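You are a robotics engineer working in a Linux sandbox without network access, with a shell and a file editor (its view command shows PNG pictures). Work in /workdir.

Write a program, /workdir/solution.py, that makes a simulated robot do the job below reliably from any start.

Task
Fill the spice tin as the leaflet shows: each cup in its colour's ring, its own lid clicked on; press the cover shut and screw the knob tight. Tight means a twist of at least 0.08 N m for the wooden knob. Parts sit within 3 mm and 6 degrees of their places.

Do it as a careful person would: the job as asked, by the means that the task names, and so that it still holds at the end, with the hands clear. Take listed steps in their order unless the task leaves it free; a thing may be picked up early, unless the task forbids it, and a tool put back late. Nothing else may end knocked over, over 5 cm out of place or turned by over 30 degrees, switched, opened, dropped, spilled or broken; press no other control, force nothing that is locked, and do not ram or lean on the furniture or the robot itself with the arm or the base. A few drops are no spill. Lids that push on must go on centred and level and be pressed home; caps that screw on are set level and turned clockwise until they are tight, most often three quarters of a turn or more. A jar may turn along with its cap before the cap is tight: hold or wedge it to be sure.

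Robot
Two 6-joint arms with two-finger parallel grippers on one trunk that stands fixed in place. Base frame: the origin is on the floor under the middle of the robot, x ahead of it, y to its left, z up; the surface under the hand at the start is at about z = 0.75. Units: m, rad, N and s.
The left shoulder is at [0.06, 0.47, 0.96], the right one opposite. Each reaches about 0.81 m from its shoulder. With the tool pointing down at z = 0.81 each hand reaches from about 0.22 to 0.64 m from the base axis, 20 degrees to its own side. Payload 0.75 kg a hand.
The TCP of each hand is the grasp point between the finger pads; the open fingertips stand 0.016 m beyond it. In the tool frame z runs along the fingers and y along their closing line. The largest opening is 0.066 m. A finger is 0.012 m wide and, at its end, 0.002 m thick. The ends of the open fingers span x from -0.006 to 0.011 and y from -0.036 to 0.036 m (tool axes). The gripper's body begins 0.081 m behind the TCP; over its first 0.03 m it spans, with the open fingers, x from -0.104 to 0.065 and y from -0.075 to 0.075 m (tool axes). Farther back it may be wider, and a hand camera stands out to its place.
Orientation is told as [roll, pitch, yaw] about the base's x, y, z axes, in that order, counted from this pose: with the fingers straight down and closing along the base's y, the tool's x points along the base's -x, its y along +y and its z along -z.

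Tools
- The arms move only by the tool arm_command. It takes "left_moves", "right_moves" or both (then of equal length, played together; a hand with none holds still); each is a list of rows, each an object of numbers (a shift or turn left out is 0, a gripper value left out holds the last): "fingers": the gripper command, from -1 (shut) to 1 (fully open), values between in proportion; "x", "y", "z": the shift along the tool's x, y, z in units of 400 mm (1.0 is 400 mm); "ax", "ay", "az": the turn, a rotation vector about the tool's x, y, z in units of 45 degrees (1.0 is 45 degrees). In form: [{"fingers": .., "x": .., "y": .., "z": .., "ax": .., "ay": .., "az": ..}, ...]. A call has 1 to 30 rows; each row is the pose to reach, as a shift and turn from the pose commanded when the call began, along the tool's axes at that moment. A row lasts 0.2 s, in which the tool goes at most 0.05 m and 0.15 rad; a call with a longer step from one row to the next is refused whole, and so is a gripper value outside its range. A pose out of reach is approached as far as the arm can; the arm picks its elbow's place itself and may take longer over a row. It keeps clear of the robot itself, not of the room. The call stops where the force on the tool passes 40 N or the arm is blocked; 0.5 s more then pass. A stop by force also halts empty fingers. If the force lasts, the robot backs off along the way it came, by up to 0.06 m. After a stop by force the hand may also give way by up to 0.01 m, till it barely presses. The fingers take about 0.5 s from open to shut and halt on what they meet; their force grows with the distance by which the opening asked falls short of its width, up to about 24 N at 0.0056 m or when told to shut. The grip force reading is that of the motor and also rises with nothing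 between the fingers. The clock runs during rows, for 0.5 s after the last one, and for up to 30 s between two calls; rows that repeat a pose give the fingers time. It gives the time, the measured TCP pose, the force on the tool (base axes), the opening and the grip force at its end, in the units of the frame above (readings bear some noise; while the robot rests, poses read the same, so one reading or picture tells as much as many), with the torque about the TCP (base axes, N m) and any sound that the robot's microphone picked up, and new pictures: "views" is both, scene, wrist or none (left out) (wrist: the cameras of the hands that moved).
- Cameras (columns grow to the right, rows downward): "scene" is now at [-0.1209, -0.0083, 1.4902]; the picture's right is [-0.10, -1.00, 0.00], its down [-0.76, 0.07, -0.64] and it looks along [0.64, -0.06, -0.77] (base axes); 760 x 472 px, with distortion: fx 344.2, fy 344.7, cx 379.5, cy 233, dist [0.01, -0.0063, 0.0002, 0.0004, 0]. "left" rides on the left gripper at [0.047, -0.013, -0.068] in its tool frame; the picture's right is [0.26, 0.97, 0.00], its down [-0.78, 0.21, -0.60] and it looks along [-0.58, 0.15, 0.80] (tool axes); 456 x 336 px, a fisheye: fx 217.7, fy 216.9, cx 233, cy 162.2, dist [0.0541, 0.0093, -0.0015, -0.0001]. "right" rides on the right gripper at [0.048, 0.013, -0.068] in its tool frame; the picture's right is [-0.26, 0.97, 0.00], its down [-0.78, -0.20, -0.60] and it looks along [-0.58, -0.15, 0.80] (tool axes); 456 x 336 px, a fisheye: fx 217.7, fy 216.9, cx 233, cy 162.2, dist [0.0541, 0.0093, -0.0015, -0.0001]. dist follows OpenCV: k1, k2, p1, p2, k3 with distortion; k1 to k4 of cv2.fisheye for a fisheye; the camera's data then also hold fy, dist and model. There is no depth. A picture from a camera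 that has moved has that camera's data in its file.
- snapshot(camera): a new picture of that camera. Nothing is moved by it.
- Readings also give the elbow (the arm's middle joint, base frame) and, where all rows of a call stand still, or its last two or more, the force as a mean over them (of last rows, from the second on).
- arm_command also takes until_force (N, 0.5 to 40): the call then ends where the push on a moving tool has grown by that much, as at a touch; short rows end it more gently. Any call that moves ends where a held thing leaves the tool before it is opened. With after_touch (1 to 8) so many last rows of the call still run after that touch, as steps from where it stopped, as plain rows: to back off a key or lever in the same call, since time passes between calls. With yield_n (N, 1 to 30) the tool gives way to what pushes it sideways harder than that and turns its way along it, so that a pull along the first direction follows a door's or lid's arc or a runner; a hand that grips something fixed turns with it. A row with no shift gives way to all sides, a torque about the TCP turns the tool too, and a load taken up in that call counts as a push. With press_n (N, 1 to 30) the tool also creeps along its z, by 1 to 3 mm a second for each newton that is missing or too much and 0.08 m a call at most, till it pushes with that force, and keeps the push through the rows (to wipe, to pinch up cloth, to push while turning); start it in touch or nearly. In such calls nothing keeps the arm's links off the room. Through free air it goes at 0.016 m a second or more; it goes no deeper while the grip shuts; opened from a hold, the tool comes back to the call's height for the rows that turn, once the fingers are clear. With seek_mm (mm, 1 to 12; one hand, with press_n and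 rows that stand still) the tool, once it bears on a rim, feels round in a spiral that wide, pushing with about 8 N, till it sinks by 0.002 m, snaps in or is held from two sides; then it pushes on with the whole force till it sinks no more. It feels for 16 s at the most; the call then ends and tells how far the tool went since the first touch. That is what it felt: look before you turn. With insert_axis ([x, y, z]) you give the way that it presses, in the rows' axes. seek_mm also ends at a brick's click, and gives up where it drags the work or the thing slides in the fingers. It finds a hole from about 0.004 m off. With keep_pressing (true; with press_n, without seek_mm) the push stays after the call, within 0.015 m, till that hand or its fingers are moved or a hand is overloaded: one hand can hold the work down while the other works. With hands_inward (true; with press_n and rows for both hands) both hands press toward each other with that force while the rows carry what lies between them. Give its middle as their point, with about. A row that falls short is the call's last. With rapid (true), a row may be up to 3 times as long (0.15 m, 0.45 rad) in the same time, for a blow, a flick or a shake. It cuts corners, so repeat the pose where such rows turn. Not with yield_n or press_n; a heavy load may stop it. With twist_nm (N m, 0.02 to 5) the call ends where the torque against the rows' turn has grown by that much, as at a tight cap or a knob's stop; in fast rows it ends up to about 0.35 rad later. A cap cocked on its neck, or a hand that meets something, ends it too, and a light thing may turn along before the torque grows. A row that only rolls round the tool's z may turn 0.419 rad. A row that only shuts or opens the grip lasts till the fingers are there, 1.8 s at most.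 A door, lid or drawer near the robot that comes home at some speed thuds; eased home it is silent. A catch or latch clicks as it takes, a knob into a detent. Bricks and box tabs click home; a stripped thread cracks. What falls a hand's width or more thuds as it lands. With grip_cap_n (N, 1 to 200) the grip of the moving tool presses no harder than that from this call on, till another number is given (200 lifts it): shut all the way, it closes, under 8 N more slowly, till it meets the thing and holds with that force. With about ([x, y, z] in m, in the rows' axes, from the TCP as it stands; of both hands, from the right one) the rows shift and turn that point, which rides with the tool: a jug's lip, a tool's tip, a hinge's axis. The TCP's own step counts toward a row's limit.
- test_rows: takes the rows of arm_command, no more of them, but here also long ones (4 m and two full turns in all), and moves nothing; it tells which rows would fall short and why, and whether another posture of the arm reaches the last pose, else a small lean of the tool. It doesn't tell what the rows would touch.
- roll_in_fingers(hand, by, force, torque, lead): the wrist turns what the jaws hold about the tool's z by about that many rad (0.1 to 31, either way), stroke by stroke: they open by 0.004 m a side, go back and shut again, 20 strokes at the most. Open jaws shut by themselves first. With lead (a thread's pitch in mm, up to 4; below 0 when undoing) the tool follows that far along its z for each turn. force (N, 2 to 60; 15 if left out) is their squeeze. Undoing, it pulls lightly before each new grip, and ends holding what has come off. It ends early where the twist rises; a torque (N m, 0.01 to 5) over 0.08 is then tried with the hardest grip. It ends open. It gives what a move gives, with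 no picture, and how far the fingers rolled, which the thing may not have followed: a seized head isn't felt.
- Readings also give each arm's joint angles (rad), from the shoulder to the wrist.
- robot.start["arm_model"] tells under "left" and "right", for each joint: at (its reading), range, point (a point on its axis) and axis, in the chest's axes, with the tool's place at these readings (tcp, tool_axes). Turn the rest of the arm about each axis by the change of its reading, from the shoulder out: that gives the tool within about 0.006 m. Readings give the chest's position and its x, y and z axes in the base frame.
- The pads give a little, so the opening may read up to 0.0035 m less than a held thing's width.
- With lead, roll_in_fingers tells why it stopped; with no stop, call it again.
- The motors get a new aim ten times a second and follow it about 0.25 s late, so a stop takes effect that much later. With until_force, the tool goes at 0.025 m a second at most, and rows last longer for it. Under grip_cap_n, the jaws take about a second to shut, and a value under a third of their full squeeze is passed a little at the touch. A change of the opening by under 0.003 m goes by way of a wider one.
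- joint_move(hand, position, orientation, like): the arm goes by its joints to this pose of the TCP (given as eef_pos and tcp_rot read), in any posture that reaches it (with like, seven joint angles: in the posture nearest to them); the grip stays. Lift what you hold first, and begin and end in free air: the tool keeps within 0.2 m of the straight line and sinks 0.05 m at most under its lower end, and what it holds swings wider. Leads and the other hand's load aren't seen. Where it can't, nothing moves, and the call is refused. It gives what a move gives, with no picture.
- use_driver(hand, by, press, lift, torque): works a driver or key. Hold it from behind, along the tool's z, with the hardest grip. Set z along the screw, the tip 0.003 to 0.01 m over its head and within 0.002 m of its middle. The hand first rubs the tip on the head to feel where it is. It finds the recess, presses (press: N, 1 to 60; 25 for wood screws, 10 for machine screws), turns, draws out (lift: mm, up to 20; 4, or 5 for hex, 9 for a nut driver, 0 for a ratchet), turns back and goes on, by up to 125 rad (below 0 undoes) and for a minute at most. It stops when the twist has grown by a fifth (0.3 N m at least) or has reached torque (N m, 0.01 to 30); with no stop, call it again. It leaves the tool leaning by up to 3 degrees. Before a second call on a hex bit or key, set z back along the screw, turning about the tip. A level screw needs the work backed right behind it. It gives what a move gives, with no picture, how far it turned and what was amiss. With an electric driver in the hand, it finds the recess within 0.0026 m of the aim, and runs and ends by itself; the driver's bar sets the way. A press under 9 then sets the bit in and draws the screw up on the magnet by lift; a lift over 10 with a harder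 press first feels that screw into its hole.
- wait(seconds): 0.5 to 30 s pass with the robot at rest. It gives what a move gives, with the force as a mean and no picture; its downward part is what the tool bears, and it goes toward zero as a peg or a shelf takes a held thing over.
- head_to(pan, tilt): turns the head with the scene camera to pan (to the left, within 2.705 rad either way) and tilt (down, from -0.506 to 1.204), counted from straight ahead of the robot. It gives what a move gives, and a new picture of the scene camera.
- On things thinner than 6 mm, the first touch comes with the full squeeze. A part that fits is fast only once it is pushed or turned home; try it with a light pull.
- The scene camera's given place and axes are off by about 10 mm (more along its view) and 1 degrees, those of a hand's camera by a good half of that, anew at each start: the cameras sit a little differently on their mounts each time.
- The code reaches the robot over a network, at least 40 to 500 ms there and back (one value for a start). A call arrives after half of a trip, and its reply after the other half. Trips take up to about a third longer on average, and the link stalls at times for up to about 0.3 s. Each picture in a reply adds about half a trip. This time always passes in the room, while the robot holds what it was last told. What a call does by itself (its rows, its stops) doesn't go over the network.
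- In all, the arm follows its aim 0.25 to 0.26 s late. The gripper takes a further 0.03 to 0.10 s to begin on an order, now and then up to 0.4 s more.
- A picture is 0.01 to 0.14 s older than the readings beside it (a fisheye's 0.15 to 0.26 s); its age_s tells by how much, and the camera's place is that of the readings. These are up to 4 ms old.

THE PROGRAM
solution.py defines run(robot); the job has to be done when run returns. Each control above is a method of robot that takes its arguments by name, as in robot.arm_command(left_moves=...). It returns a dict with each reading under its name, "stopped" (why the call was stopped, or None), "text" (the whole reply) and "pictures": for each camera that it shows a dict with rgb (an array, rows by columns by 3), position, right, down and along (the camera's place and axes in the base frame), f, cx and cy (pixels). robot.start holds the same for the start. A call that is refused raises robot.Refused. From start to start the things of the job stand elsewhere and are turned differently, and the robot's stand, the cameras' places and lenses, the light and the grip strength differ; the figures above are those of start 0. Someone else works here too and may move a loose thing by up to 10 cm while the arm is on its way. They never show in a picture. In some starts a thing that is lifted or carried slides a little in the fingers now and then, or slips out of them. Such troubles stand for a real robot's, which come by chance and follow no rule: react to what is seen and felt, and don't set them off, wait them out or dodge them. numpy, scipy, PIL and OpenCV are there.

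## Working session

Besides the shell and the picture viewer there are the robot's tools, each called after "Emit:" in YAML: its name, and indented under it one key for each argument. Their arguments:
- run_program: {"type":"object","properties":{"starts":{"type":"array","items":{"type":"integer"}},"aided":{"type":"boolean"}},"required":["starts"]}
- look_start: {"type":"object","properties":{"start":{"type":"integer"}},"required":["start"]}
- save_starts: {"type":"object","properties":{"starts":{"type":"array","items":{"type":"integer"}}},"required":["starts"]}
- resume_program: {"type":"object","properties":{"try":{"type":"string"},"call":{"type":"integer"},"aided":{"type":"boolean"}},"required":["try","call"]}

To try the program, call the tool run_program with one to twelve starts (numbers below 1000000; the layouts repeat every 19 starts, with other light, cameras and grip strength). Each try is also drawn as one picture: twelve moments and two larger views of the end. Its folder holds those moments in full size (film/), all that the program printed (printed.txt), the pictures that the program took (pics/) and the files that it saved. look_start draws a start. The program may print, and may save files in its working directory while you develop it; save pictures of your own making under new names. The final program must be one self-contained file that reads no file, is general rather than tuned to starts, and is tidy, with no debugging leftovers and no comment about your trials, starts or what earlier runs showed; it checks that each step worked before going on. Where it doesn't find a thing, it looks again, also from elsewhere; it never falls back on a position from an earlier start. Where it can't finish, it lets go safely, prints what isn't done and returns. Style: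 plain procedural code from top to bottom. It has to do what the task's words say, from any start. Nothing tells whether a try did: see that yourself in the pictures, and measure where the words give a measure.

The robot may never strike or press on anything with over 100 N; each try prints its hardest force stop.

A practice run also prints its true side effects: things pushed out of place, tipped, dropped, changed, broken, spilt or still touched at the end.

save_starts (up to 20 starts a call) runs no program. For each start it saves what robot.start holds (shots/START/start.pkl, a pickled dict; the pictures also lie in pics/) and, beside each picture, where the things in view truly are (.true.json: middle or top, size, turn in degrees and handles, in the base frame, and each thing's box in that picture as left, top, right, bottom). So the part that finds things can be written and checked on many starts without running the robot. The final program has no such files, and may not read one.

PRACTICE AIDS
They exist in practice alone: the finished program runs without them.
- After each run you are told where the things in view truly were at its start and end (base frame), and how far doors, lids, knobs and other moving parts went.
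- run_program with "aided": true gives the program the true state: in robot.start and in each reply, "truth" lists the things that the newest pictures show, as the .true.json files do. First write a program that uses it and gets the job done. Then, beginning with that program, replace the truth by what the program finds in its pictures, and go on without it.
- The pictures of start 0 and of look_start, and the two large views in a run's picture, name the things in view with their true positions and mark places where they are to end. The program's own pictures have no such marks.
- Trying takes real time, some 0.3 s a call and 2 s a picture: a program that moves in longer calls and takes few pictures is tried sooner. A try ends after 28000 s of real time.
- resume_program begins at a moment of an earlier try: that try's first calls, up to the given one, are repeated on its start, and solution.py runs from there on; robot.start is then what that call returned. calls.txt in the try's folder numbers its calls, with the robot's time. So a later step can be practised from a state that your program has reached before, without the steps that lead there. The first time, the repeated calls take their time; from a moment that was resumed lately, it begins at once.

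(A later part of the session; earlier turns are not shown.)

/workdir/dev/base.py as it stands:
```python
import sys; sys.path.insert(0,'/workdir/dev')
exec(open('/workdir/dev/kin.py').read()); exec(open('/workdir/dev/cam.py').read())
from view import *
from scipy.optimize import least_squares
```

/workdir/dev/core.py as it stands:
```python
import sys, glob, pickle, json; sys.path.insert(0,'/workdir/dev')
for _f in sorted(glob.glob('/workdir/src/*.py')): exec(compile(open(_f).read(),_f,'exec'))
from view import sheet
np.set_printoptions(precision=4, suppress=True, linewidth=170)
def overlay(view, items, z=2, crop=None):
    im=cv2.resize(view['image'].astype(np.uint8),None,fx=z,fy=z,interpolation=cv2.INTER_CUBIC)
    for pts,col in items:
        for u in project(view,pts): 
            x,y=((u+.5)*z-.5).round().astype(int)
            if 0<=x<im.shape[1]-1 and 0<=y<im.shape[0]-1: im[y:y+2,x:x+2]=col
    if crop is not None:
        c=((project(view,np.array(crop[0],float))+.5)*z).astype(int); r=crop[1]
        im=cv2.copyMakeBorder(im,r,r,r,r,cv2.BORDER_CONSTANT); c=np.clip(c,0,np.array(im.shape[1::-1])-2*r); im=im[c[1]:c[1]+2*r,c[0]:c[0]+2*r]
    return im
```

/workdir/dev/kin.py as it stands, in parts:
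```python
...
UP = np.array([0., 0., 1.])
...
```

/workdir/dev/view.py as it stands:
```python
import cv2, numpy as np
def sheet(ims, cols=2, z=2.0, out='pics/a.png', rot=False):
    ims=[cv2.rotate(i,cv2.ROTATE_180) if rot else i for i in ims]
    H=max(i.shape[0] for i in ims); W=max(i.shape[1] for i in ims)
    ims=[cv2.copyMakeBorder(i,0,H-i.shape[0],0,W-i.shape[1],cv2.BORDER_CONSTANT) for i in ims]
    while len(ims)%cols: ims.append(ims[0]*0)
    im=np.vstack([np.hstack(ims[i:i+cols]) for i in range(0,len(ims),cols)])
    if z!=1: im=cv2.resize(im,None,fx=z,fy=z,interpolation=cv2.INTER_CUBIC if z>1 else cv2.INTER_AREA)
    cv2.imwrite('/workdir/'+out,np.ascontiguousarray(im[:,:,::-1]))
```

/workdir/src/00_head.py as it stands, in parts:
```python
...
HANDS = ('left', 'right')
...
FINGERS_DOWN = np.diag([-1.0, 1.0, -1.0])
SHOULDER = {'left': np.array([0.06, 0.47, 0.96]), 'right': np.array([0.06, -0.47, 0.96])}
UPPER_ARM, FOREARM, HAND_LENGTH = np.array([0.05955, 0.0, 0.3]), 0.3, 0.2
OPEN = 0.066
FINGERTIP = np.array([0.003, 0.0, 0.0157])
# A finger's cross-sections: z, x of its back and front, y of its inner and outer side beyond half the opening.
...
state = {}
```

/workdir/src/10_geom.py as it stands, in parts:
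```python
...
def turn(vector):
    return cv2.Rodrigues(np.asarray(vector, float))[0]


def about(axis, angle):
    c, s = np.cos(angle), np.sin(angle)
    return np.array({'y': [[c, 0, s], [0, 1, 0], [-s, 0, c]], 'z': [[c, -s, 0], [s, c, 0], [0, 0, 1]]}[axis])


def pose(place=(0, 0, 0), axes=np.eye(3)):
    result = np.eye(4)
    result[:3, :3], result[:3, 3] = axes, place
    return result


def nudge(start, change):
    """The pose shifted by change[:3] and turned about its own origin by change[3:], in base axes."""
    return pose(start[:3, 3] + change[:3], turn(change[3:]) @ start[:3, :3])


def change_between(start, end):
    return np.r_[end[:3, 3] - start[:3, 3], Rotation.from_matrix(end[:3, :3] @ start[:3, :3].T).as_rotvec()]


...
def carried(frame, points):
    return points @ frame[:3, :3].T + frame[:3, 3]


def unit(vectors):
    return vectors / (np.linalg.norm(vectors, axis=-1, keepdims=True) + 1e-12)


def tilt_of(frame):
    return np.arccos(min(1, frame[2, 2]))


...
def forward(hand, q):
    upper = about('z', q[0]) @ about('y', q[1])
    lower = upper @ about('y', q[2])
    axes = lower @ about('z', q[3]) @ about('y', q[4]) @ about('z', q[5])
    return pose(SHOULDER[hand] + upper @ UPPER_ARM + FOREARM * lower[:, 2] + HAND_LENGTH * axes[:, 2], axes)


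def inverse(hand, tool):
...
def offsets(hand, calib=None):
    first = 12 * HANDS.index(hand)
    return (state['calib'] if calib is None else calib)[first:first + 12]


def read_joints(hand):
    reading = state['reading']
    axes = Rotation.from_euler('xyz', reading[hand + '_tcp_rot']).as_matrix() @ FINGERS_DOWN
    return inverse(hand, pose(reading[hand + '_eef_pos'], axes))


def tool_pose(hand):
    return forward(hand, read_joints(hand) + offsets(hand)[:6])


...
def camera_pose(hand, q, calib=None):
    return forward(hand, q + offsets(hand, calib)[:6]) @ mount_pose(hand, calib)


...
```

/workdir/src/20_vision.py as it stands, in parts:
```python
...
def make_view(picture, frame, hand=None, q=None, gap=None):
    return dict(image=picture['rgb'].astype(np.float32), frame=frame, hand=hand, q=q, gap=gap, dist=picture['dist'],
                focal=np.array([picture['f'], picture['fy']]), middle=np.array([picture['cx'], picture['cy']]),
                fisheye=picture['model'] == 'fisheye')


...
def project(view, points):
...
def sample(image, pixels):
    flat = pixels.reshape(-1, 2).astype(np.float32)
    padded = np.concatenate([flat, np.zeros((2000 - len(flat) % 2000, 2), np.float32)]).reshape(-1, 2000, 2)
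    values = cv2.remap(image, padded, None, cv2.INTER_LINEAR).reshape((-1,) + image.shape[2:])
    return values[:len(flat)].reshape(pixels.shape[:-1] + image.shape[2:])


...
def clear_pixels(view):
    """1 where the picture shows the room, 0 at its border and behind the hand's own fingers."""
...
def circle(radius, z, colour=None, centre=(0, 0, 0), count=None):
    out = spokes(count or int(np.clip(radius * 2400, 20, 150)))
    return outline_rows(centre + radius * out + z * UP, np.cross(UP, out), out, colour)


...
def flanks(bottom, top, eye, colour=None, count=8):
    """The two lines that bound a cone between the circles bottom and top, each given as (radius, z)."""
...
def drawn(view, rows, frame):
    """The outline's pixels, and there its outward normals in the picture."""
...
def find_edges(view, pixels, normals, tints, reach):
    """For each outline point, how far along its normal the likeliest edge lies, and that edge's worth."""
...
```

```bash
cd /workdir; cat > dev/m1.py <<'EOF'
exec(open('/workdir/dev/core.py').read())
calib,mount,V0=pickle.load(open('dev/cal0.pkl','rb'))
state['calib']=calib; state['mount']=mount
L=pickle.load(open('runs/004_start0/log.pkl','rb'))
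def wview(r,h):
    state['reading']=r; q=read_joints(h); return make_view(r['pictures'][h],camera_pose(h,q),h,q,r[h+'_finger_gap'])
VS={}
for t,r,c in L[1:]:
    if t and r['pictures']:
        h=list(r['pictures'])[0]; VS.setdefault(t,[]).append(wview(r,h))
def side(v,c,half=(0.02,0.04),res=0.0001):
    """picture on the vertical plane through c that faces the camera"""
    d=np.array(c)-v['frame'][:3,3]; d[2]=0; d=unit(d); r=np.cross(d,UP)
    a=np.arange(-half[0],half[0],res); b=np.arange(half[1],-half[1],-res)
    P=np.array(c)+a[None,:,None]*r+b[:,None,None]*UP
    im=sample(v['image'],project(v,P)); im=(255*(np.clip(im,0,255)/255)**.7).astype(np.uint8).copy()
    for k in np.arange(-0.04,0.041,0.01):
        y=int((half[1]-k)/res); im[y:y+1,::6]=(255,0,255)
        x=int((half[0]+k)/res)
        if 0<=x<im.shape[1]: im[::6,x:x+1]=(255,0,255)
    return im
if __name__=='__main__':
    print(calib[24:],{k:len(v) for k,v in VS.items()})
    sheet([side(v,[0.57,0.11,0.788],res=0.00015) for v in VS['pestle']]+[side(v,[0.57,0.29,0.788],res=0.00015) for v in VS['spoon']],5,1)
EOF
python dev/m1.py
```

```text
[ 0.4497 -0.0601  0.7768 -0.0008] {'leaf': 4, 'pestle': 2, 'spoon': 3, 'knob': 4, 'cover': 7}
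```

View /workdir/pics/a.png

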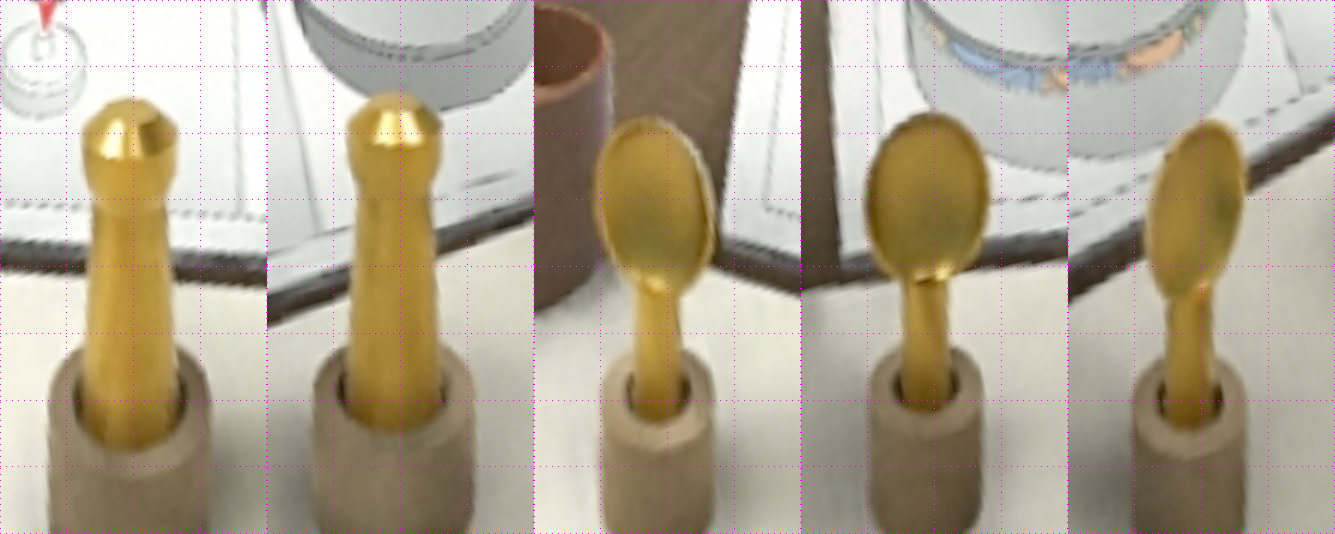

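```bash
cd /workdir; cat > dev/m2.py <<'EOF'
exec(open('/workdir/dev/m1.py').read().split("if __name__")[0])
sheet([side(v,[0.52,-0.195,0.768],half=(0.025,0.025),res=0.00015) for v in VS['knob']]+[side(v,[0.54,-0.425,0.778],half=(0.025,0.025),res=0.00015) for v in VS['cover'][:4]],4,1)
sheet([(255*(v['image']/255)**.7).astype(np.uint8) for v in VS['cover'][4:7]],3,1,'pics/b.png',rot=True)
EOF
python dev/m2.py
```

```text
(no output)
```

View /workdir/pics/a.png

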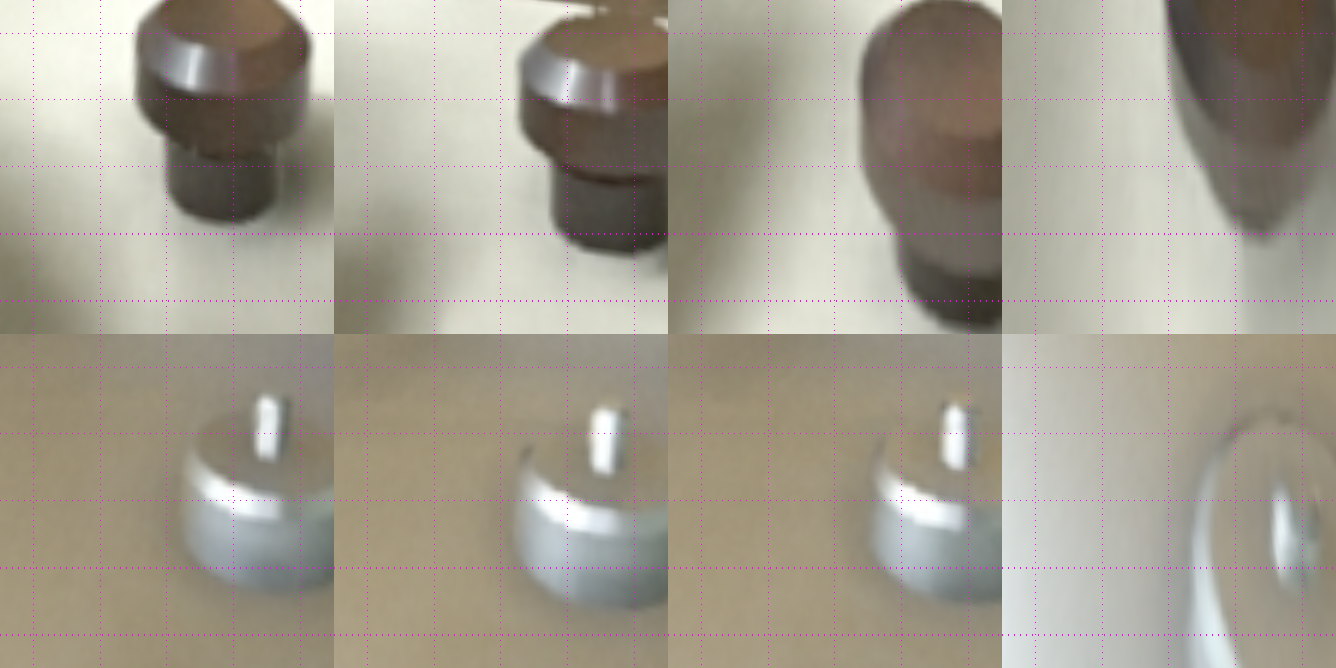

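View /workdir/pics/b.png

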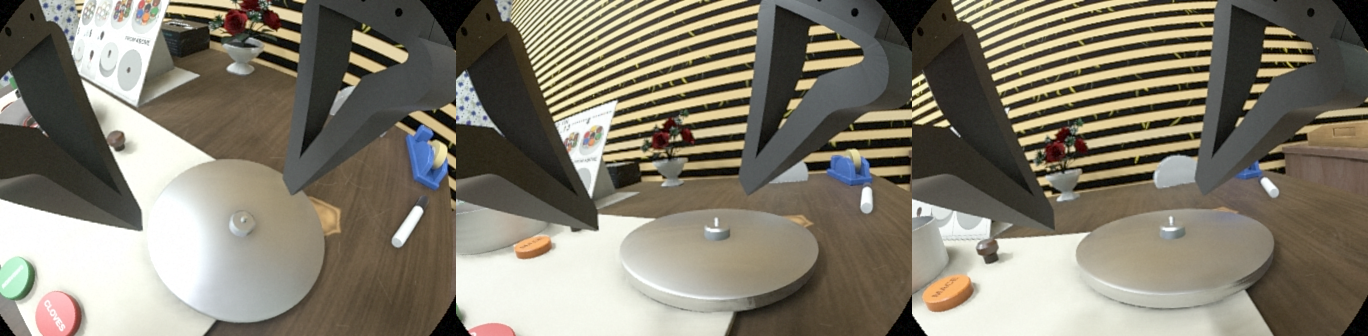

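```bash
cd /workdir; cat > dev/m3.py <<'EOF'
exec(open('/workdir/dev/m1.py').read().split("if __name__")[0])
from scipy.optimize import least_squares
def lathe(profile, eye, colour=None, creases=(), count=None):
    profile=np.array(profile,float)
    faces=unit(np.diff(np.vstack([[0,profile[0,1]],profile,[0,profile[-1,1]]]),axis=0)[:,::-1]*[1,-1])
    parts=[]; ids=[]
    for i,(r,z) in enumerate(profile):
        rows=circle(r,z,colour,count=count)
        lower,upper=(rows[:,6:9]*f[0]+UP*f[1] for f in faces[i:i+2])
        a,b=(((eye-rows[:,:3])*n).sum(1)>0 for n in (lower,upper))
        rows[:,6:9]=lower+upper; rows[a&b,9:]=0
        k=(a!=b)|(a&(i in creases)); parts.append(rows[k]); ids+= [(i,0)]*k.sum()
    for i,(a,b) in enumerate(zip(profile,profile[1:])):
        if b[1]>a[1]:
            f=flanks(a,b,eye,colour,int(np.clip(np.hypot(*(b-a))*600,2,10))); parts.append(f); ids+=[(i,t) for t in (f[:,2]-a[1])/(b[1]-a[1])]
    rows=np.vstack(parts); ids=np.array(ids)
    ray=rows[:,None,:3]+np.linspace(0.0005,0.03,30)[:,None]*unit(eye-rows[:,:3])[:,None]
    k=~(np.hypot(ray[...,0],ray[...,1])<np.interp(ray[...,2],profile[:,1],profile[:,0],0,0)-0.0002).any(1)
    return rows[k],ids[k]
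def mvfit(views,prof,x0,c0,sd,creases=(),reaches=(6,4,3,2,2,1.5),tilt=False,colour=None,zmin=-1,vs=0.7):
    n=len(x0); X=np.r_[x0,np.array(c0)*1e3,0,0,np.zeros(3*len(views))]; X0=X.copy()
    SD=np.r_[sd,30,30,3,[100 if tilt else .01]*2,[vs]*(3*len(views))]
    fr=lambda X,i:pose((X[n:n+3]+X[n+5+3*i:n+8+3*i])/1e3,turn([X[n+3]/1e3,X[n+4]/1e3,0]))
    for w in reaches:
        obs=[]
        for i,v in enumerate(views):
            F=fr(X,i); eye=carried(np.linalg.inv(F),v['frame'][:3,3])
            rows,ids=lathe(np.array(prof(X[:n]))/1e3,eye,colour,creases,60)
            k=(sample(clear_pixels(v),project(v,carried(F,rows[:,:3])))>.99)&(rows[:,2]>zmin); rows,ids=rows[k],ids[k]
            px,nn=drawn(v,rows,F); d,wo=find_edges(v,px,nn,rows[:,9:],w)
            obs.append((unit(rows[:,:3]*[1,1,0]),ids.sum(1),px+d[:,None]*nn,nn,wo))
        def f(X):
            P=np.array(prof(X[:n]))/1e3; out=[(X-X0)/SD*.5]
            for i,(v,(o,t,u,nn,wo)) in enumerate(zip(views,obs)):
                p=o*np.interp(t,np.arange(len(P)),P[:,0])[:,None]+UP*np.interp(t,np.arange(len(P)),P[:,1])[:,None]
                out.append(((project(v,carried(fr(X,i),p))-u)*nn).sum(1)*wo)
            return np.concatenate(out)
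        o=least_squares(f,X,loss='cauchy',f_scale=0.25*w); X=o.x
    print('shape',X[:n].round(2),'at',X[n:n+5].round(1),'views',X[n+5:].round(1),'res',np.median(abs(o.fun)).round(2))
    out=[]
    for i,v in enumerate(views):
        F=fr(X,i); rows,_=lathe(np.array(prof(X[:n]))/1e3,carried(np.linalg.inv(F),v['frame'][:3,3]),colour,creases,60)
        out.append((v,carried(F,rows[rows[:,2]>zmin,:3]),F))
    return out
def bright(v): return dict(v,image=255*(v['image']/255)**.7)
if __name__=='__main__':
    ims=[]
    o=mvfit(VS['knob'],lambda x:[(x[0],0),(x[0],x[1]),(x[2],x[3]),(x[2],x[4]),(x[5],x[6])],[8,12,13,18,22,9,27],[.53,-.206,.757],[2]*7,creases=(3,4),reaches=(10,7,5,3,2,2,1.5))
    ims+=[overlay(bright(v),[(p,(255,0,255))],3,(F[:3,3]+.013*UP,110)) for v,p,F in o]
    o=mvfit(VS['cover'][:4],lambda x:[(x[0],0),(x[0],x[1]),(x[2],x[3]),(x[4],x[3]+.01),(x[4],x[5])],[13.5,9,11,11.5,2,21],[.54,-.442,.771],[2]*6,creases=(0,1,2),reaches=(10,7,5,3,2,2,1.5))
    ims+=[overlay(bright(v),[(p,(255,0,255))],3,(F[:3,3]+.013*UP,110)) for v,p,F in o]
    sheet(ims,4,1.4)
EOF
python dev/m3.py
```

```text
shape [ 9.54  7.48 14.73 15.29 23.89 10.93 28.14] at [ 533.7 -207.2  755.8    0.     0. ] views [-0.1  1.7 -0.6  0.8 -0.2  0.   0.  -0.1  0.2 -1.6  0.1 -0. ] res 0.07
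shape [12.33 10.14 11.79 13.6   1.38 19.47] at [ 541.8 -441.   770.5    0.    -0. ] views [-0.2  0.1  0.3 -1.8  0.3  0.2  0.5 -2.7 -0.7  0.1 -1.2 -0.2] res 0.22
```

View /workdir/pics/a.png

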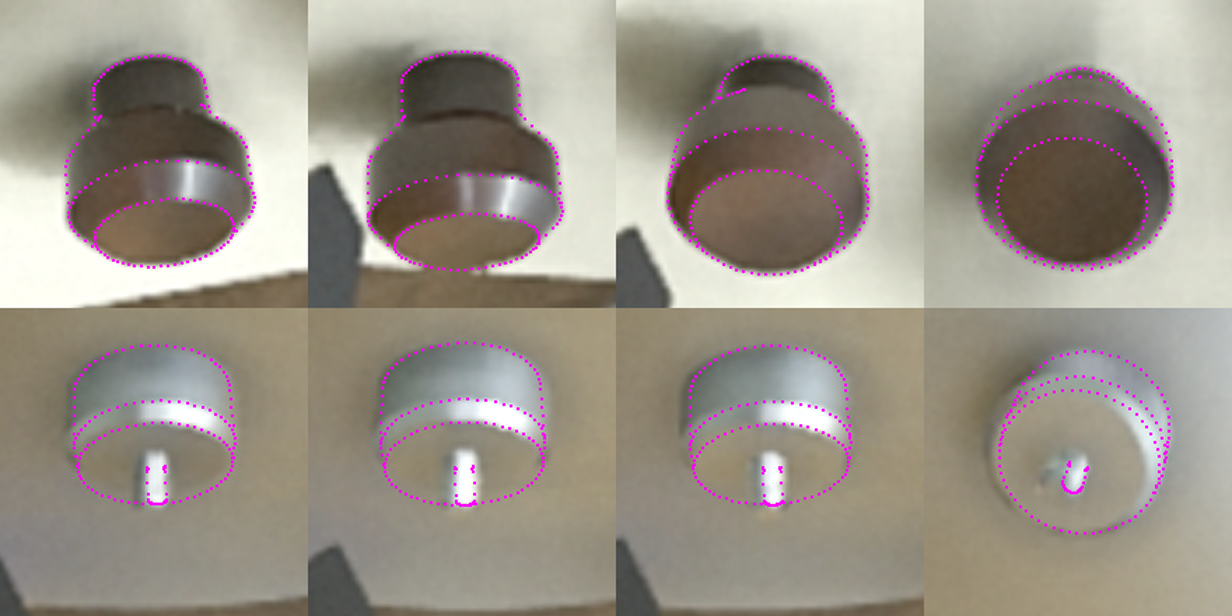

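```bash
cd /workdir; cat > dev/m4.py <<'EOF'
exec(open('/workdir/dev/m3.py').read().split("if __name__=='__main__':\n    ims")[0])
ims=[]
o=mvfit(VS['knob'],lambda x:[(x[0],0),(x[0],12),(x[1],x[3]),(x[2],x[4]),(x[5],x[6])],[9.5,14,15,15,24,11,28],[.5337,-.2072,.756],[2]*7,creases=(3,4),reaches=(4,3,2,2,1.5))
o=mvfit(VS['cover'],lambda x:[(x[0],0),(x[0],x[1]),(x[2],x[3]),(x[2],x[4]),(x[5],x[6]),(2.5,x[6]+.01),(2.5,x[7])],[104,13,13,15,25,11,27,35],[.5418,-.441,.756],[4]*8,creases=(0,1,2,3),reaches=(8,6,4,3,2,2,1.5),tilt=True)
sheet([overlay(bright(v),[(p,(255,0,255))],3,(F[:3,3]+.013*UP,330)) for v,p,F in (o[0],o[5])],2,1,'pics/b.png')
o=mvfit(VS['pestle'],lambda x:[(x[0],0),(x[0],x[1]),(x[2],x[1]+.01),(x[2],x[3]),(x[4],x[5]),(x[6],x[7]),(x[6],x[8]),(x[9],58)],[12,14,7,18,5.5,45,7,50,54,3.5],[.57,.11,.7555],[2]*10,creases=(1,),reaches=(5,4,3,2,2,1.5))
ims+=[overlay(bright(v),[(p,(255,0,255))],3,(F[:3,3]+.03*UP,180)) for v,p,F in o]
o=mvfit(VS['spoon'],lambda x:[(x[0],0),(x[0],x[1]),(x[2],x[1]+.01),(x[2],29)],[8.5,14,3.5],[.57,.29,.7555],[2]*3,creases=(1,),reaches=(5,4,3,2,2,1.5))
for v,p,F in o[:2]:
    a=np.linspace(0,6.28,40); e=np.c_[0*a,.0095*np.cos(a),.0435+.0135*np.sin(a)]
    ims.append(overlay(bright(v),[(p,(255,0,255)),(carried(F,e),(0,255,255))],3,(F[:3,3]+.03*UP,180)))
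sheet(ims,4,1)
EOF
python dev/m4.py
```

```text
shape [ 9.54 14.56 14.79 14.84 23.95 10.95 28.19] at [ 533.8 -207.2  755.6    0.     0. ] views [-0.1  1.6 -0.5  0.9 -0.2  0.1  0.  -0.   0.3 -1.5  0.1 -0.1] res 0.07
shape [105.08  11.24  13.45  12.26  22.06  13.29  23.17  31.36] at [ 544.5 -441.   756.2   52.1   25.7] views [ 0.2 -0.4  0.1 -0.9  0.4 -0.2 -0.  -3.1 -0.2 -0.3  0.1 -1.7  0.7  0.2  0.1  0.5 -5.3  0.9 -0.3 -4.   0. ] res 0.15
shape [11.93 15.91  6.93 17.97  5.51 45.21  6.99 50.5  54.73  3.64] at [568.8 110.7 755.1   0.   -0. ] views [-0.9 -0.2 -0.4  0.3  1.1  0.3] res 0.06
shape [ 8.31 15.66  3.38] at [567.2 291.7 756.9   0.    0. ] views [-0.7 -1.6 -0.2 -0.   0.1  0.4  0.4  2.9 -0. ] res 0.07
```

View /workdir/pics/a.png

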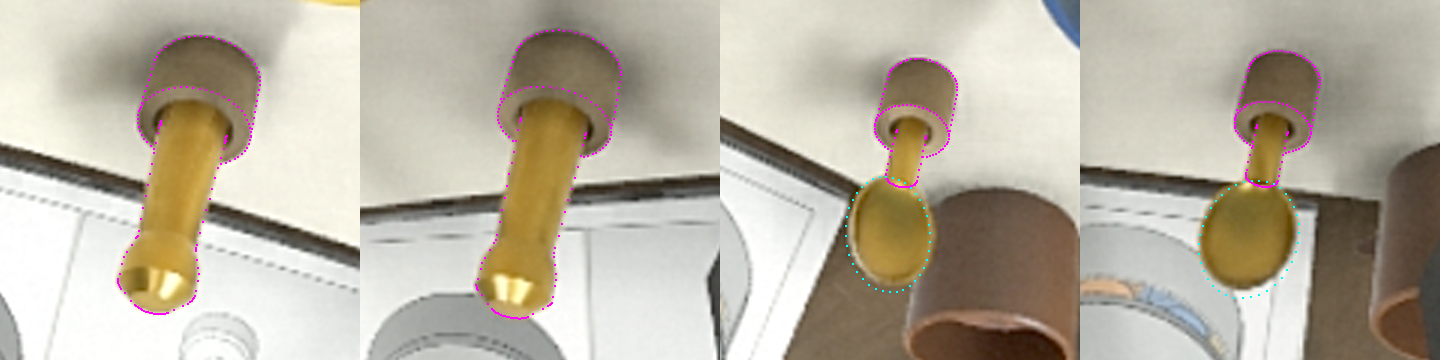

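View /workdir/pics/b.png

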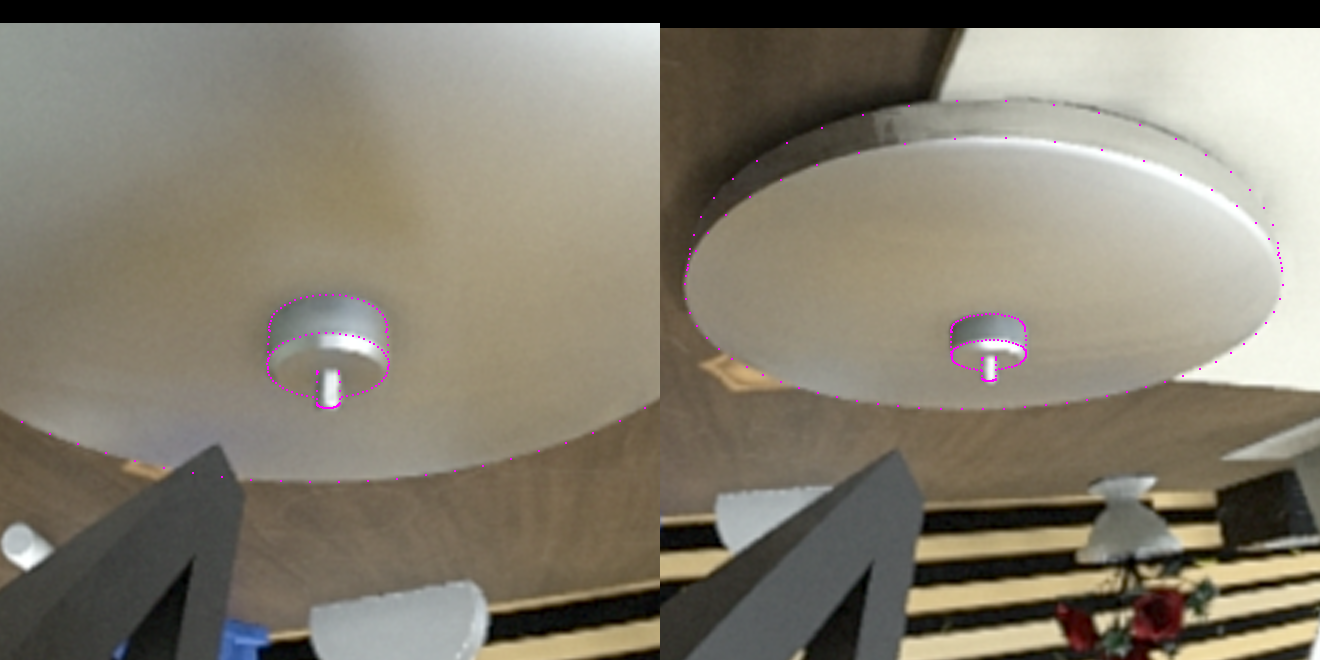

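```bash
cd /workdir; python dev/fr.py | head -30; python - <<'EOF'
import pickle
L=pickle.load(open('runs/003_start0/log.pkl','rb'))
print(L[5][1]['text'][:1500]); print(L[5][1].keys())
print([ (j['range']) for j in L[0][1]['arm_model']['left']['joints']] if 'joints' in L[0][1]['arm_model']['left'] else L[0][1]['arm_model']['left'])
EOF
```

```text
runs/005_start0/log.pkl left
  j 0 62 [-2.04  3.2 ] res 2.5 | tau [ -0.08 -28.1    0.  ] res 0.29 g 0.0 0.0
  j 1 55 [19.5   3.34 -4.15  1.31] res 3.7 | tau [  0.47 -34.66  -0.06] res 0.95 g 3.5 9.2
  j 2 56 [-66.87  32.23  19.8   -7.62] res 7.6 | tau [ -6.09 -94.56   1.86] res 1.66 g 3.2 4.0
  j 3 64 [12.23  1.78] res 2.9 | tau [ 0.06 -6.43 -0.03] res 0.14 g -0.1 0.1
  j 4 68 [-5.53  0.44] res 6.7 | tau [ -0.06 -54.6   -1.92] res 1.33 g -0.1 0.3
  j 5 63 [-4.93  3.65] res 4.4 | tau [-0.04 -7.42  0.  ] res 0.06 g -0.0 0.0
runs/005_start0/log.pkl right
  j 0 52 [0.63 3.12] res 2.4 | tau [  0.03 -39.08   0.  ] res 0.24 g 0.0 0.0
  j 1 58 [15.4   3.66 -3.54  1.2 ] res 3.3 | tau [ 0.36 -8.53 -0.03] res 0.83 g 3.5 9.2
  j 2 60 [-53.07   2.8   15.73   1.21] res 7.6 | tau [  -5.16 -142.42    1.6 ] res 1.54 g 3.1 4.0
  j 3 62 [-9.52  3.02] res 3.0 | tau [ -0.11 -11.82   0.13] res 0.13 g -0.1 0.1
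  j 4 63 [-4.03  1.33] res 6.0 | tau [-0.05 -1.1   0.04] res 1.48 g -0.0 0.3
  j 5 59 [4.43 5.82] res 5.1 | tau [ 0.03 -8.66  0.  ] res 0.07 g -0.0 0.0
runs/005_start1/log.pkl left
  j 0 61 [0.64 4.88] res 2.3 | tau [  0.04 -36.72   0.  ] res 0.34 g 0.0 0.0
  j 1 53 [13.82  4.91 -3.19  0.91] res 2.9 | tau [  0.55 -36.81  -0.07] res 0.95 g 3.5 9.2
  j 2 50 [-61.41  30.82  18.29  -7.09] res 7.3 | tau [  -5.04 -106.82    1.55] res 1.47 g 3.1 4.0
  j 3 61 [7.29 2.56] res 2.6 | tau [  0.13 -17.58   0.07] res 0.14 g -0.1 0.1
  j 4 67 [-3.05  1.73] res 6.0 | tau [  0.13 -43.78  -2.07] res 1.18 g -0.1 0.3
  j 5 62 [-2.77  5.48] res 3.5 | tau [ -0.02 -11.42  -0.  ] res 0.06 g -0.0 0.0
runs/005_start1/log.pkl right
  j 0 51 [0.68 3.33] res 2.6 | tau [ -0.04 -32.7    0.  ] res 0.28 g 0.0 0.0
  j 1 57 [16.64  5.83 -3.38  0.94] res 3.0 | tau [ 0.16 -9.98 -0.  ] res 0.81 g 3.5 9.2
  j 2 60 [-65.31  23.49  18.22  -5.03] res 5.7 | tau [ -12.58 -206.69    3.53] res 1.45 g 3.2 4.0
  j 3 61 [-12.16   1.71] res 3.0 | tau [-0.09 -6.    0.27] res 0.14 g -0.1 0.1
  j 4 64 [-2.96  1.43] res 5.9 | tau [ -0.19 -45.66  -0.25] res 1.49 g -0.0 0.3
  j 5 62 [4.04 5.14] res 4.5 | tau [ 0.03 -7.71 -0.  ] res 0.06 g -0.0 0.0
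runs/005_start2/log.pkl left
  j 0 61 [-2.47  4.65] res 2.3 | tau [ -0.02 -17.95   0.  ] res 0.31 g 0.0 0.0
clock: 12.3
left_eef_pos: [0.3017, 0.4494, 1.0473]
left_tcp_rot: [-0.014, 0.009, 0.0]
left_contact_force: [3.9, -0.1, 1.0]
left_mean force: [3.82, -0.73, 1.19]
left_wrist_torque: [-0.03, 0.06, 0.03]
left_finger_gap: 0.066
left_grasp_force: 0.0
left_joint angles: [0.073, -0.379, 0.0, 1.995, 0.016, 1.534, 0.072]
left_elbow: [0.005, 0.4739, 1.2611]
right_eef_pos: [0.4622, -0.0211, 0.9651]
right_tcp_rot: [-0.003, -0.259, 0.334]
right_contact_force: [-4.9, -6.9, 0.1]
right_mean force: [-7.66, -9.96, -2.38]
right_wrist_torque: [-0.06, 0.04, 0.08]
right_finger_gap: 0.066
right_grasp_force: 0.0
right_joint angles: [0.885, 0.831, 0.0, 0.607, -0.138, 1.485, 0.548]
right_elbow: [0.226, -0.267, 1.1179]
right joints allow a turn about the tool's z of: [2.443, -3.491]
chest position: [0.0, -0.0001, 0.9601]
chest axes: [[1.0, 0.0, 0.0], [0.0, 1.0, 0.0], [0.0, 0.0, 1.0]]
head pan, tilt: [-0.096, 0.876]
dict_keys(['stopped', 'text', 'clock', 'left_eef_pos', 'left_tcp_rot', 'left_contact_force', 'left_mean force', 'left_wrist_torque', 'left_finger_gap', 'left_grasp_force', 'left_joint angles', 'left_elbow', 'right_eef_pos', 'right_tcp_rot', 'right_contact_force', 'right_mean force', 'right_wrist_torque', 'right_finger_gap', 'right_grasp_force', 'right_joint angles', 'right_elbow', "right joints allow a turn about the tool's z of", 'chest position', 'chest axes', 'head pan, tilt', 'pictures'])
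{'at': [0.90094, 0.27122, 0.0, 1.39714, 0.00087, 1.49435, 0.8971], 'range': [[-3.05433, 3.05433], [-1.81514, 1.22173], [0.0, 0.0], [0.03491, 3.10669], [-3.05433, 3.05433], [-1.8326, 2.19911], [-3.05433, 3.05433]], 'point': [[0.06, 0.47, -0.048], [0.06, 0.47, 0.0], [0.06, 0.47, 0.0], [0.1455, 0.362, 0.2731], [0.2691, 0.206, 0.2536], [0.3309, 0.1279, 0.2439], [0.3295, 0.1296, 0.1391]], 'axis': [[0.0, 0.0, -1.0], [0.7839, 0.6209, 0.0], [0.0, 0.0, 0.0], [0.7839, 0.6209, 0.0], [-0.6179, 0.7802, 0.0974], [0.7839, 0.6209, -0.0009], [0.0138, -0.0161, 0.9998]], 'slides': [False, False, False, False, False, False, False], 'tcp': [0.3282, 0.1312, 0.0442], 'tool_axes': [[-0.9999, 0.0028, 0.0131], [0.0031, 0.9999, 0.016], [-0.013, 0.0161, -0.9998]]}
```

```bash
cd /workdir; cat > src/30_motion.py <<'EOF'


# ---------------------------------------------------------------- moving the arms

def wrist_of(hand, tool):
    return tool[..., :3, 3] - HAND_LENGTH * tool[..., :3, 2] - SHOULDER[hand]


def band_and_sag(q):
    """Each joint's dead band, and how far the arm's weight pulls it from its motor's aim."""
    reach = (about('y', q[1]) @ UPPER_ARM)[0] + FOREARM * np.sin(q[1] + q[2])
    return DEAD_BAND + SHOULDER_ONLY * 0.021 * (reach - 0.47), SHOULDER_ONLY * 0.053 * (reach - 0.45)


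def row_between(start, end):
    step = change_between(np.eye(4), np.linalg.inv(start) @ end) / ([0.4] * 3 + [np.pi / 4] * 3)
    return dict(zip(('x', 'y', 'z', 'ax', 'ay', 'az'), step.tolist()))


def command(hand, rows, **options):
    state['reading'] = state['robot'].arm_command(**{hand + '_moves': rows}, **options)
    return state['reading']


def follow(hand, path, gap=None, touching=False, **options):
    """Take the tool through these poses. Each motor's aim leads its joint by the dead band, in the way that it goes."""
    first = q = read_joints(hand)
    slack = state['slack'][hand]
    aim = q - band_and_sag(q)[1] + slack
    aims = [forward(hand, aim)]
    for tool in path:
        goal = inverse(hand, tool) - offsets(hand)[:6]
        band, sag = band_and_sag(goal)
        slack = np.clip(slack + 25 * (goal - q), -0.85 * band, 0.85 * band)
        q, aim = goal, goal - sag + slack
        last, step = aims[-1], change_between(aims[-1], forward(hand, aim))
        count = int(max(np.linalg.norm(step[:3]) / 0.047, np.linalg.norm(step[3:]) / 0.143)) + 1
        aims += [nudge(last, step * (i + 1) / count) for i in range(count)]
    aims.append(aims[-1])
    for i in range(0, len(aims) - 1, 30):
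        rows = [row_between(aims[i], end) for end in aims[i + 1:i + 31]]
        if gap is not None:
            rows[0]['fingers'] = 2 * gap / OPEN - 1
        if command(hand, rows, **options)['stopped']:
            state['slack'][hand] = np.zeros(6)
            return False
    q = read_joints(hand)
    band, sag = band_and_sag(q)
    dragged = (np.abs(slack) > 0.84 * band) & (np.abs(q - first) > 0.0008)
    left = aim + sag - q
    state['slack'][hand] = left if touching else np.where(dragged, np.sign(slack) * band, np.clip(left, -band, band))
    return True


def line(start, end, step=0.02):
    change = change_between(start, end)
    count = int(max(np.linalg.norm(change[:3]) / step, np.linalg.norm(change[3:]) / 0.12)) + 1
    return [nudge(start, change * (i + 1) / count) for i in range(count)]


def glide(hand, goal, step=0.02, **options):
    return follow(hand, line(tool_pose(hand), goal, step), **options)


def settle(hand, goal, point=FINGERTIP, within=0.0005):
    """Correct until this point of the tool is where it lies in the goal pose."""
    for _ in range(4):
        miss = carried(tool_pose(hand), point) - carried(goal, point)
        if np.linalg.norm(miss * [1, 1, 0.5]) < within or not glide(hand, goal):
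            break


def work_fingers(hand, gap, **options):
    command(hand, [{'fingers': 2 * gap / OPEN - 1}, {}], **options)
    return state['reading'][hand + '_finger_gap']


def levelled(frame):
    axis = np.cross(frame[:3, 2], UP)
    return nudge(frame, np.r_[0, 0, 0, unit(axis) * tilt_of(frame)])


def arch(hand, start, goal, held=None, bulge=0.03, draw_in=0.0):
    """A way between two poses: the wrist goes over a flat arch and turns within its range, a held thing stays level."""
    q0, q1, w0, w1 = inverse(hand, start), inverse(hand, goal), wrist_of(hand, start), wrist_of(hand, goal)
    count = int(max((np.linalg.norm(w1 - w0) + 2 * draw_in) / 0.025, np.abs(q1 - q0).max() / 0.09)) + 3
    path = []
    for t in np.arange(1, count) / count:
        t = (t + t * t * (3 - 2 * t)) / 2
        wrist = w0 + t * (w1 - w0) + bulge * np.sin(np.pi * t) * UP
        radius = min(np.hypot(*wrist[:2]) - draw_in * np.sin(np.pi * t), np.sqrt(REACH ** 2 - wrist[2] ** 2))
        wrist[:2] = radius * unit(wrist[:2])
        q = np.r_[inverse(hand, pose(SHOULDER[hand] + wrist + HAND_LENGTH * UP))[:3], (q0 + t * (q1 - q0))[3:]]
        axes = forward(hand, q)[:3, :3]
        if held is not None:
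            axes = levelled(pose(axes=axes) @ held)[:3, :3] @ held[:3, :3].T
        path.append(pose(SHOULDER[hand] + wrist + HAND_LENGTH * axes[:, 2], axes))
    return path + [goal]


def park_pose(hand):
    return pose(SHOULDER[hand] + [0.26, 0, 0.04], FINGERS_DOWN)
EOF
python - <<'EOF'
s=open('/workdir/src/00_head.py').read()
s=s.replace("OPEN = 0.066\n","REACH = 0.6\nDEAD_BAND, SHOULDER_ONLY = np.array([4.5, 11.8, 7, 2, 1.5, 5.5]) / 1000, np.eye(6)[1]\nOPEN = 0.066\n")
open('/workdir/src/00_head.py','w').write(s)
EOF
cat > dev/logger.py <<'EOF'


# ---- development only
import pickle, copy, zlib
np.set_printoptions(precision=4, suppress=True, linewidth=170)
LOG = []
def say(*a): print('[%d %.0f]' % (len(LOG) - 1, state['reading']['clock']), *a, file=open('say.txt', 'a'))
def mm(x): return (np.asarray(x) * 1000).round(1)
def snap(): return copy.deepcopy({k: v for k, v in state.items() if k not in ('robot', 'reading')})
class Logged:
    def __init__(self, robot): self.r = robot; self.start = robot.start; self.Refused = robot.Refused; LOG.append(('start', {}, robot.start, None))
    def __getattr__(self, name):
        def call(**kw):
            before = snap()
            reply = getattr(self.r, name)(**kw)
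            LOG.append((name, kw, reply, before))
            extra = [l for l in reply['text'].split('\n') if l and not l.startswith(('clock', 'left_', 'right_', 'chest', 'head pan', 'left joints', 'right joints', 'truth'))]
            if extra or reply.get('stopped'): say('   !', name, reply.get('stopped'), ' | '.join(extra)[:400])
            return reply
        return call
def dump(): pickle.dump(LOG + [('end', {}, {}, snap())], open('log.pkl', 'wb'))
def truth(name):
    words = name.split()
    for e in LOG[::-1]:
        for t in e[2].get('truth', []) or []:
            if t['name'].split()[0] == words[0] and t['name'].split()[-1] == words[-1]: return t
EOF
cat > dev/build.sh <<'EOF'
#!/bin/bash
cd /workdir
if [ -z "$1" ]; then cat src/*.py > solution.py; else cat src/*.py dev/logger.py dev/$1.py > solution.py; fi
python -c "compile(open('/workdir/solution.py').read(),'s','exec')" && wc -l solution.py
EOF
chmod +x dev/build.sh
cat > dev/e5.py <<'EOF'
def run(robot):
    import os
    robot = Logged(robot)
    state.update(robot=robot, reading=robot.start, calib=np.zeros(28), slack={h: np.zeros(6) for h in HANDS})
    say(os.path.exists('/workdir/dev/core.py'), os.getcwd())
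    for h in HANDS:
        follow(h, arch(h, tool_pose(h), park_pose(h)))
        say(h, mm(change_between(park_pose(h), tool_pose(h))))
    state['reading'] = robot.snapshot(camera='scene')
    say(list(state['reading'].keys()))
    dump()
EOF
dev/build.sh e5
```

```text
570 solution.py
```

Emit:
run_program:
  starts: [0]
  aided: true

```text
start 0: the program crashed; ended at 9 s after 3 calls; force stops 0; side effects: none; picture: runs/006_start0/film.png
truly, at the start (base frame, m): green spice cup middle [0.462, 0.377, 0.776], turned -63.0 degrees; brown spice cup middle [0.604, 0.342, 0.779], turned -73.0 degrees; yellow spice cup middle [0.49, 0.11, 0.779], turned -90.0 degrees; red spice cup middle [0.33, 0.11, 0.779], turned -90.0 degrees; blue spice cup middle [0.49, 0.29, 0.779], turned -90.0 degrees; orange spice cup middle [0.41, 0.11, 0.779], turned -90.0 degrees; black spice cup middle [0.46, 0.182, 0.779], turned 34.0 degrees; brass spice spoon middle [0.57, 0.29, 0.786], turned -90.0 degrees; brass pestle middle [0.57, 0.11, 0.787], turned -90.0 degrees; green cup lid middle [0.304, -0.283, 0.764], turned -176.0 degrees; brown cup lid middle [0.33, 0.2, 0.764], turned -90.0 degrees; yellow cup lid middle [0.325, -0.49, 0.762], turned -28.0 degrees; red cup lid middle [0.33, -0.36, 0.764], turned -90.0 degrees; blue cup lid middle [0.314, 0.325, 0.764], turned -169.0 degrees; orange cup lid middle [0.451, -0.211, 0.764], turned 9.0 degrees; black cup lid middle [0.57, 0.2, 0.764], turned -90.0 degrees
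truly, at the end (base frame, m): green spice cup middle [0.462, 0.377, 0.776], turned -63.0 degrees; brown spice cup middle [0.604, 0.342, 0.779], turned -73.0 degrees; yellow spice cup middle [0.49, 0.11, 0.779], turned -90.0 degrees; red spice cup middle [0.33, 0.11, 0.779], turned -90.0 degrees; blue spice cup middle [0.49, 0.29, 0.779], turned -90.0 degrees; orange spice cup middle [0.41, 0.11, 0.779], turned -90.0 degrees; black spice cup middle [0.46, 0.182, 0.779], turned 34.0 degrees; brass spice spoon middle [0.57, 0.29, 0.786], turned -90.0 degrees; brass pestle middle [0.57, 0.11, 0.787], turned -90.0 degrees; green cup lid middle [0.304, -0.283, 0.764], turned -176.0 degrees; brown cup lid middle [0.33, 0.2, 0.764], turned -90.0 degrees; yellow cup lid middle [0.325, -0.49, 0.762], turned -28.0 degrees; red cup lid middle [0.33, -0.36, 0.764], turned -90.0 degrees; blue cup lid middle [0.314, 0.325, 0.764], turned -169.0 degrees; orange cup lid middle [0.451, -0.211, 0.764], turned 9.0 degrees; black cup lid middle [0.57, 0.2, 0.764], turned -90.0 degrees
Traceback (most recent call last):
  File "solution.py", line 569, in run
    say(list(state['reading'].keys()))
    ~~~^^^^^^^^^^^^^^^^^^^^^^^^^^^^^^^
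  File "solution.py", line 540, in say
    def say(*a): print('[%d %.0f]' % (len(LOG) - 1, state['reading']['clock']), *a, file=open('say.txt', 'a'))
                                                    ~~~~~~~~~~~~~~~~^^^^^^^^^
KeyError: 'clock'
```

```bash
cd /workdir; cat runs/006_start0/say.txt; sed -i "s/    state\['reading'\] = robot.snapshot(camera='scene')/    r = robot.snapshot(camera='scene')/; s/say(list(state\['reading'\].keys()))/say(list(r.keys()))/" dev/e5.py; dev/build.sh e5; wc -l src/*
```

```text
[0 0] True /workdir/runs/006_start0
[1 4] left [ -0.8  -1.2  -5.4 -23.   14.   -1.8]
[2 8] right [-0.2  3.4 -4.7 17.   7.   1.9]
[3 8]    ! snapshot None taken
570 solution.py
   37 src/00_head.py
  111 src/10_geom.py
  283 src/20_vision.py
  102 src/30_motion.py
  533 total
```

```bash
cd /workdir; cat > dev/e5.py <<'EOF'
def run(robot):
    robot = Logged(robot)
    state.update(robot=robot, reading=robot.start, calib=np.zeros(28), slack={h: -DEAD_BAND * [0, 1, 1, 0, 0, 0] for h in HANDS})
    for h in HANDS:
        follow(h, arch(h, tool_pose(h), park_pose(h)))
        say(h, mm(change_between(park_pose(h), tool_pose(h))))
    r = robot.snapshot(camera='scene')
    say(list(r.keys()))
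    dump()
EOF
dev/build.sh e5
```

```text
568 solution.py
```

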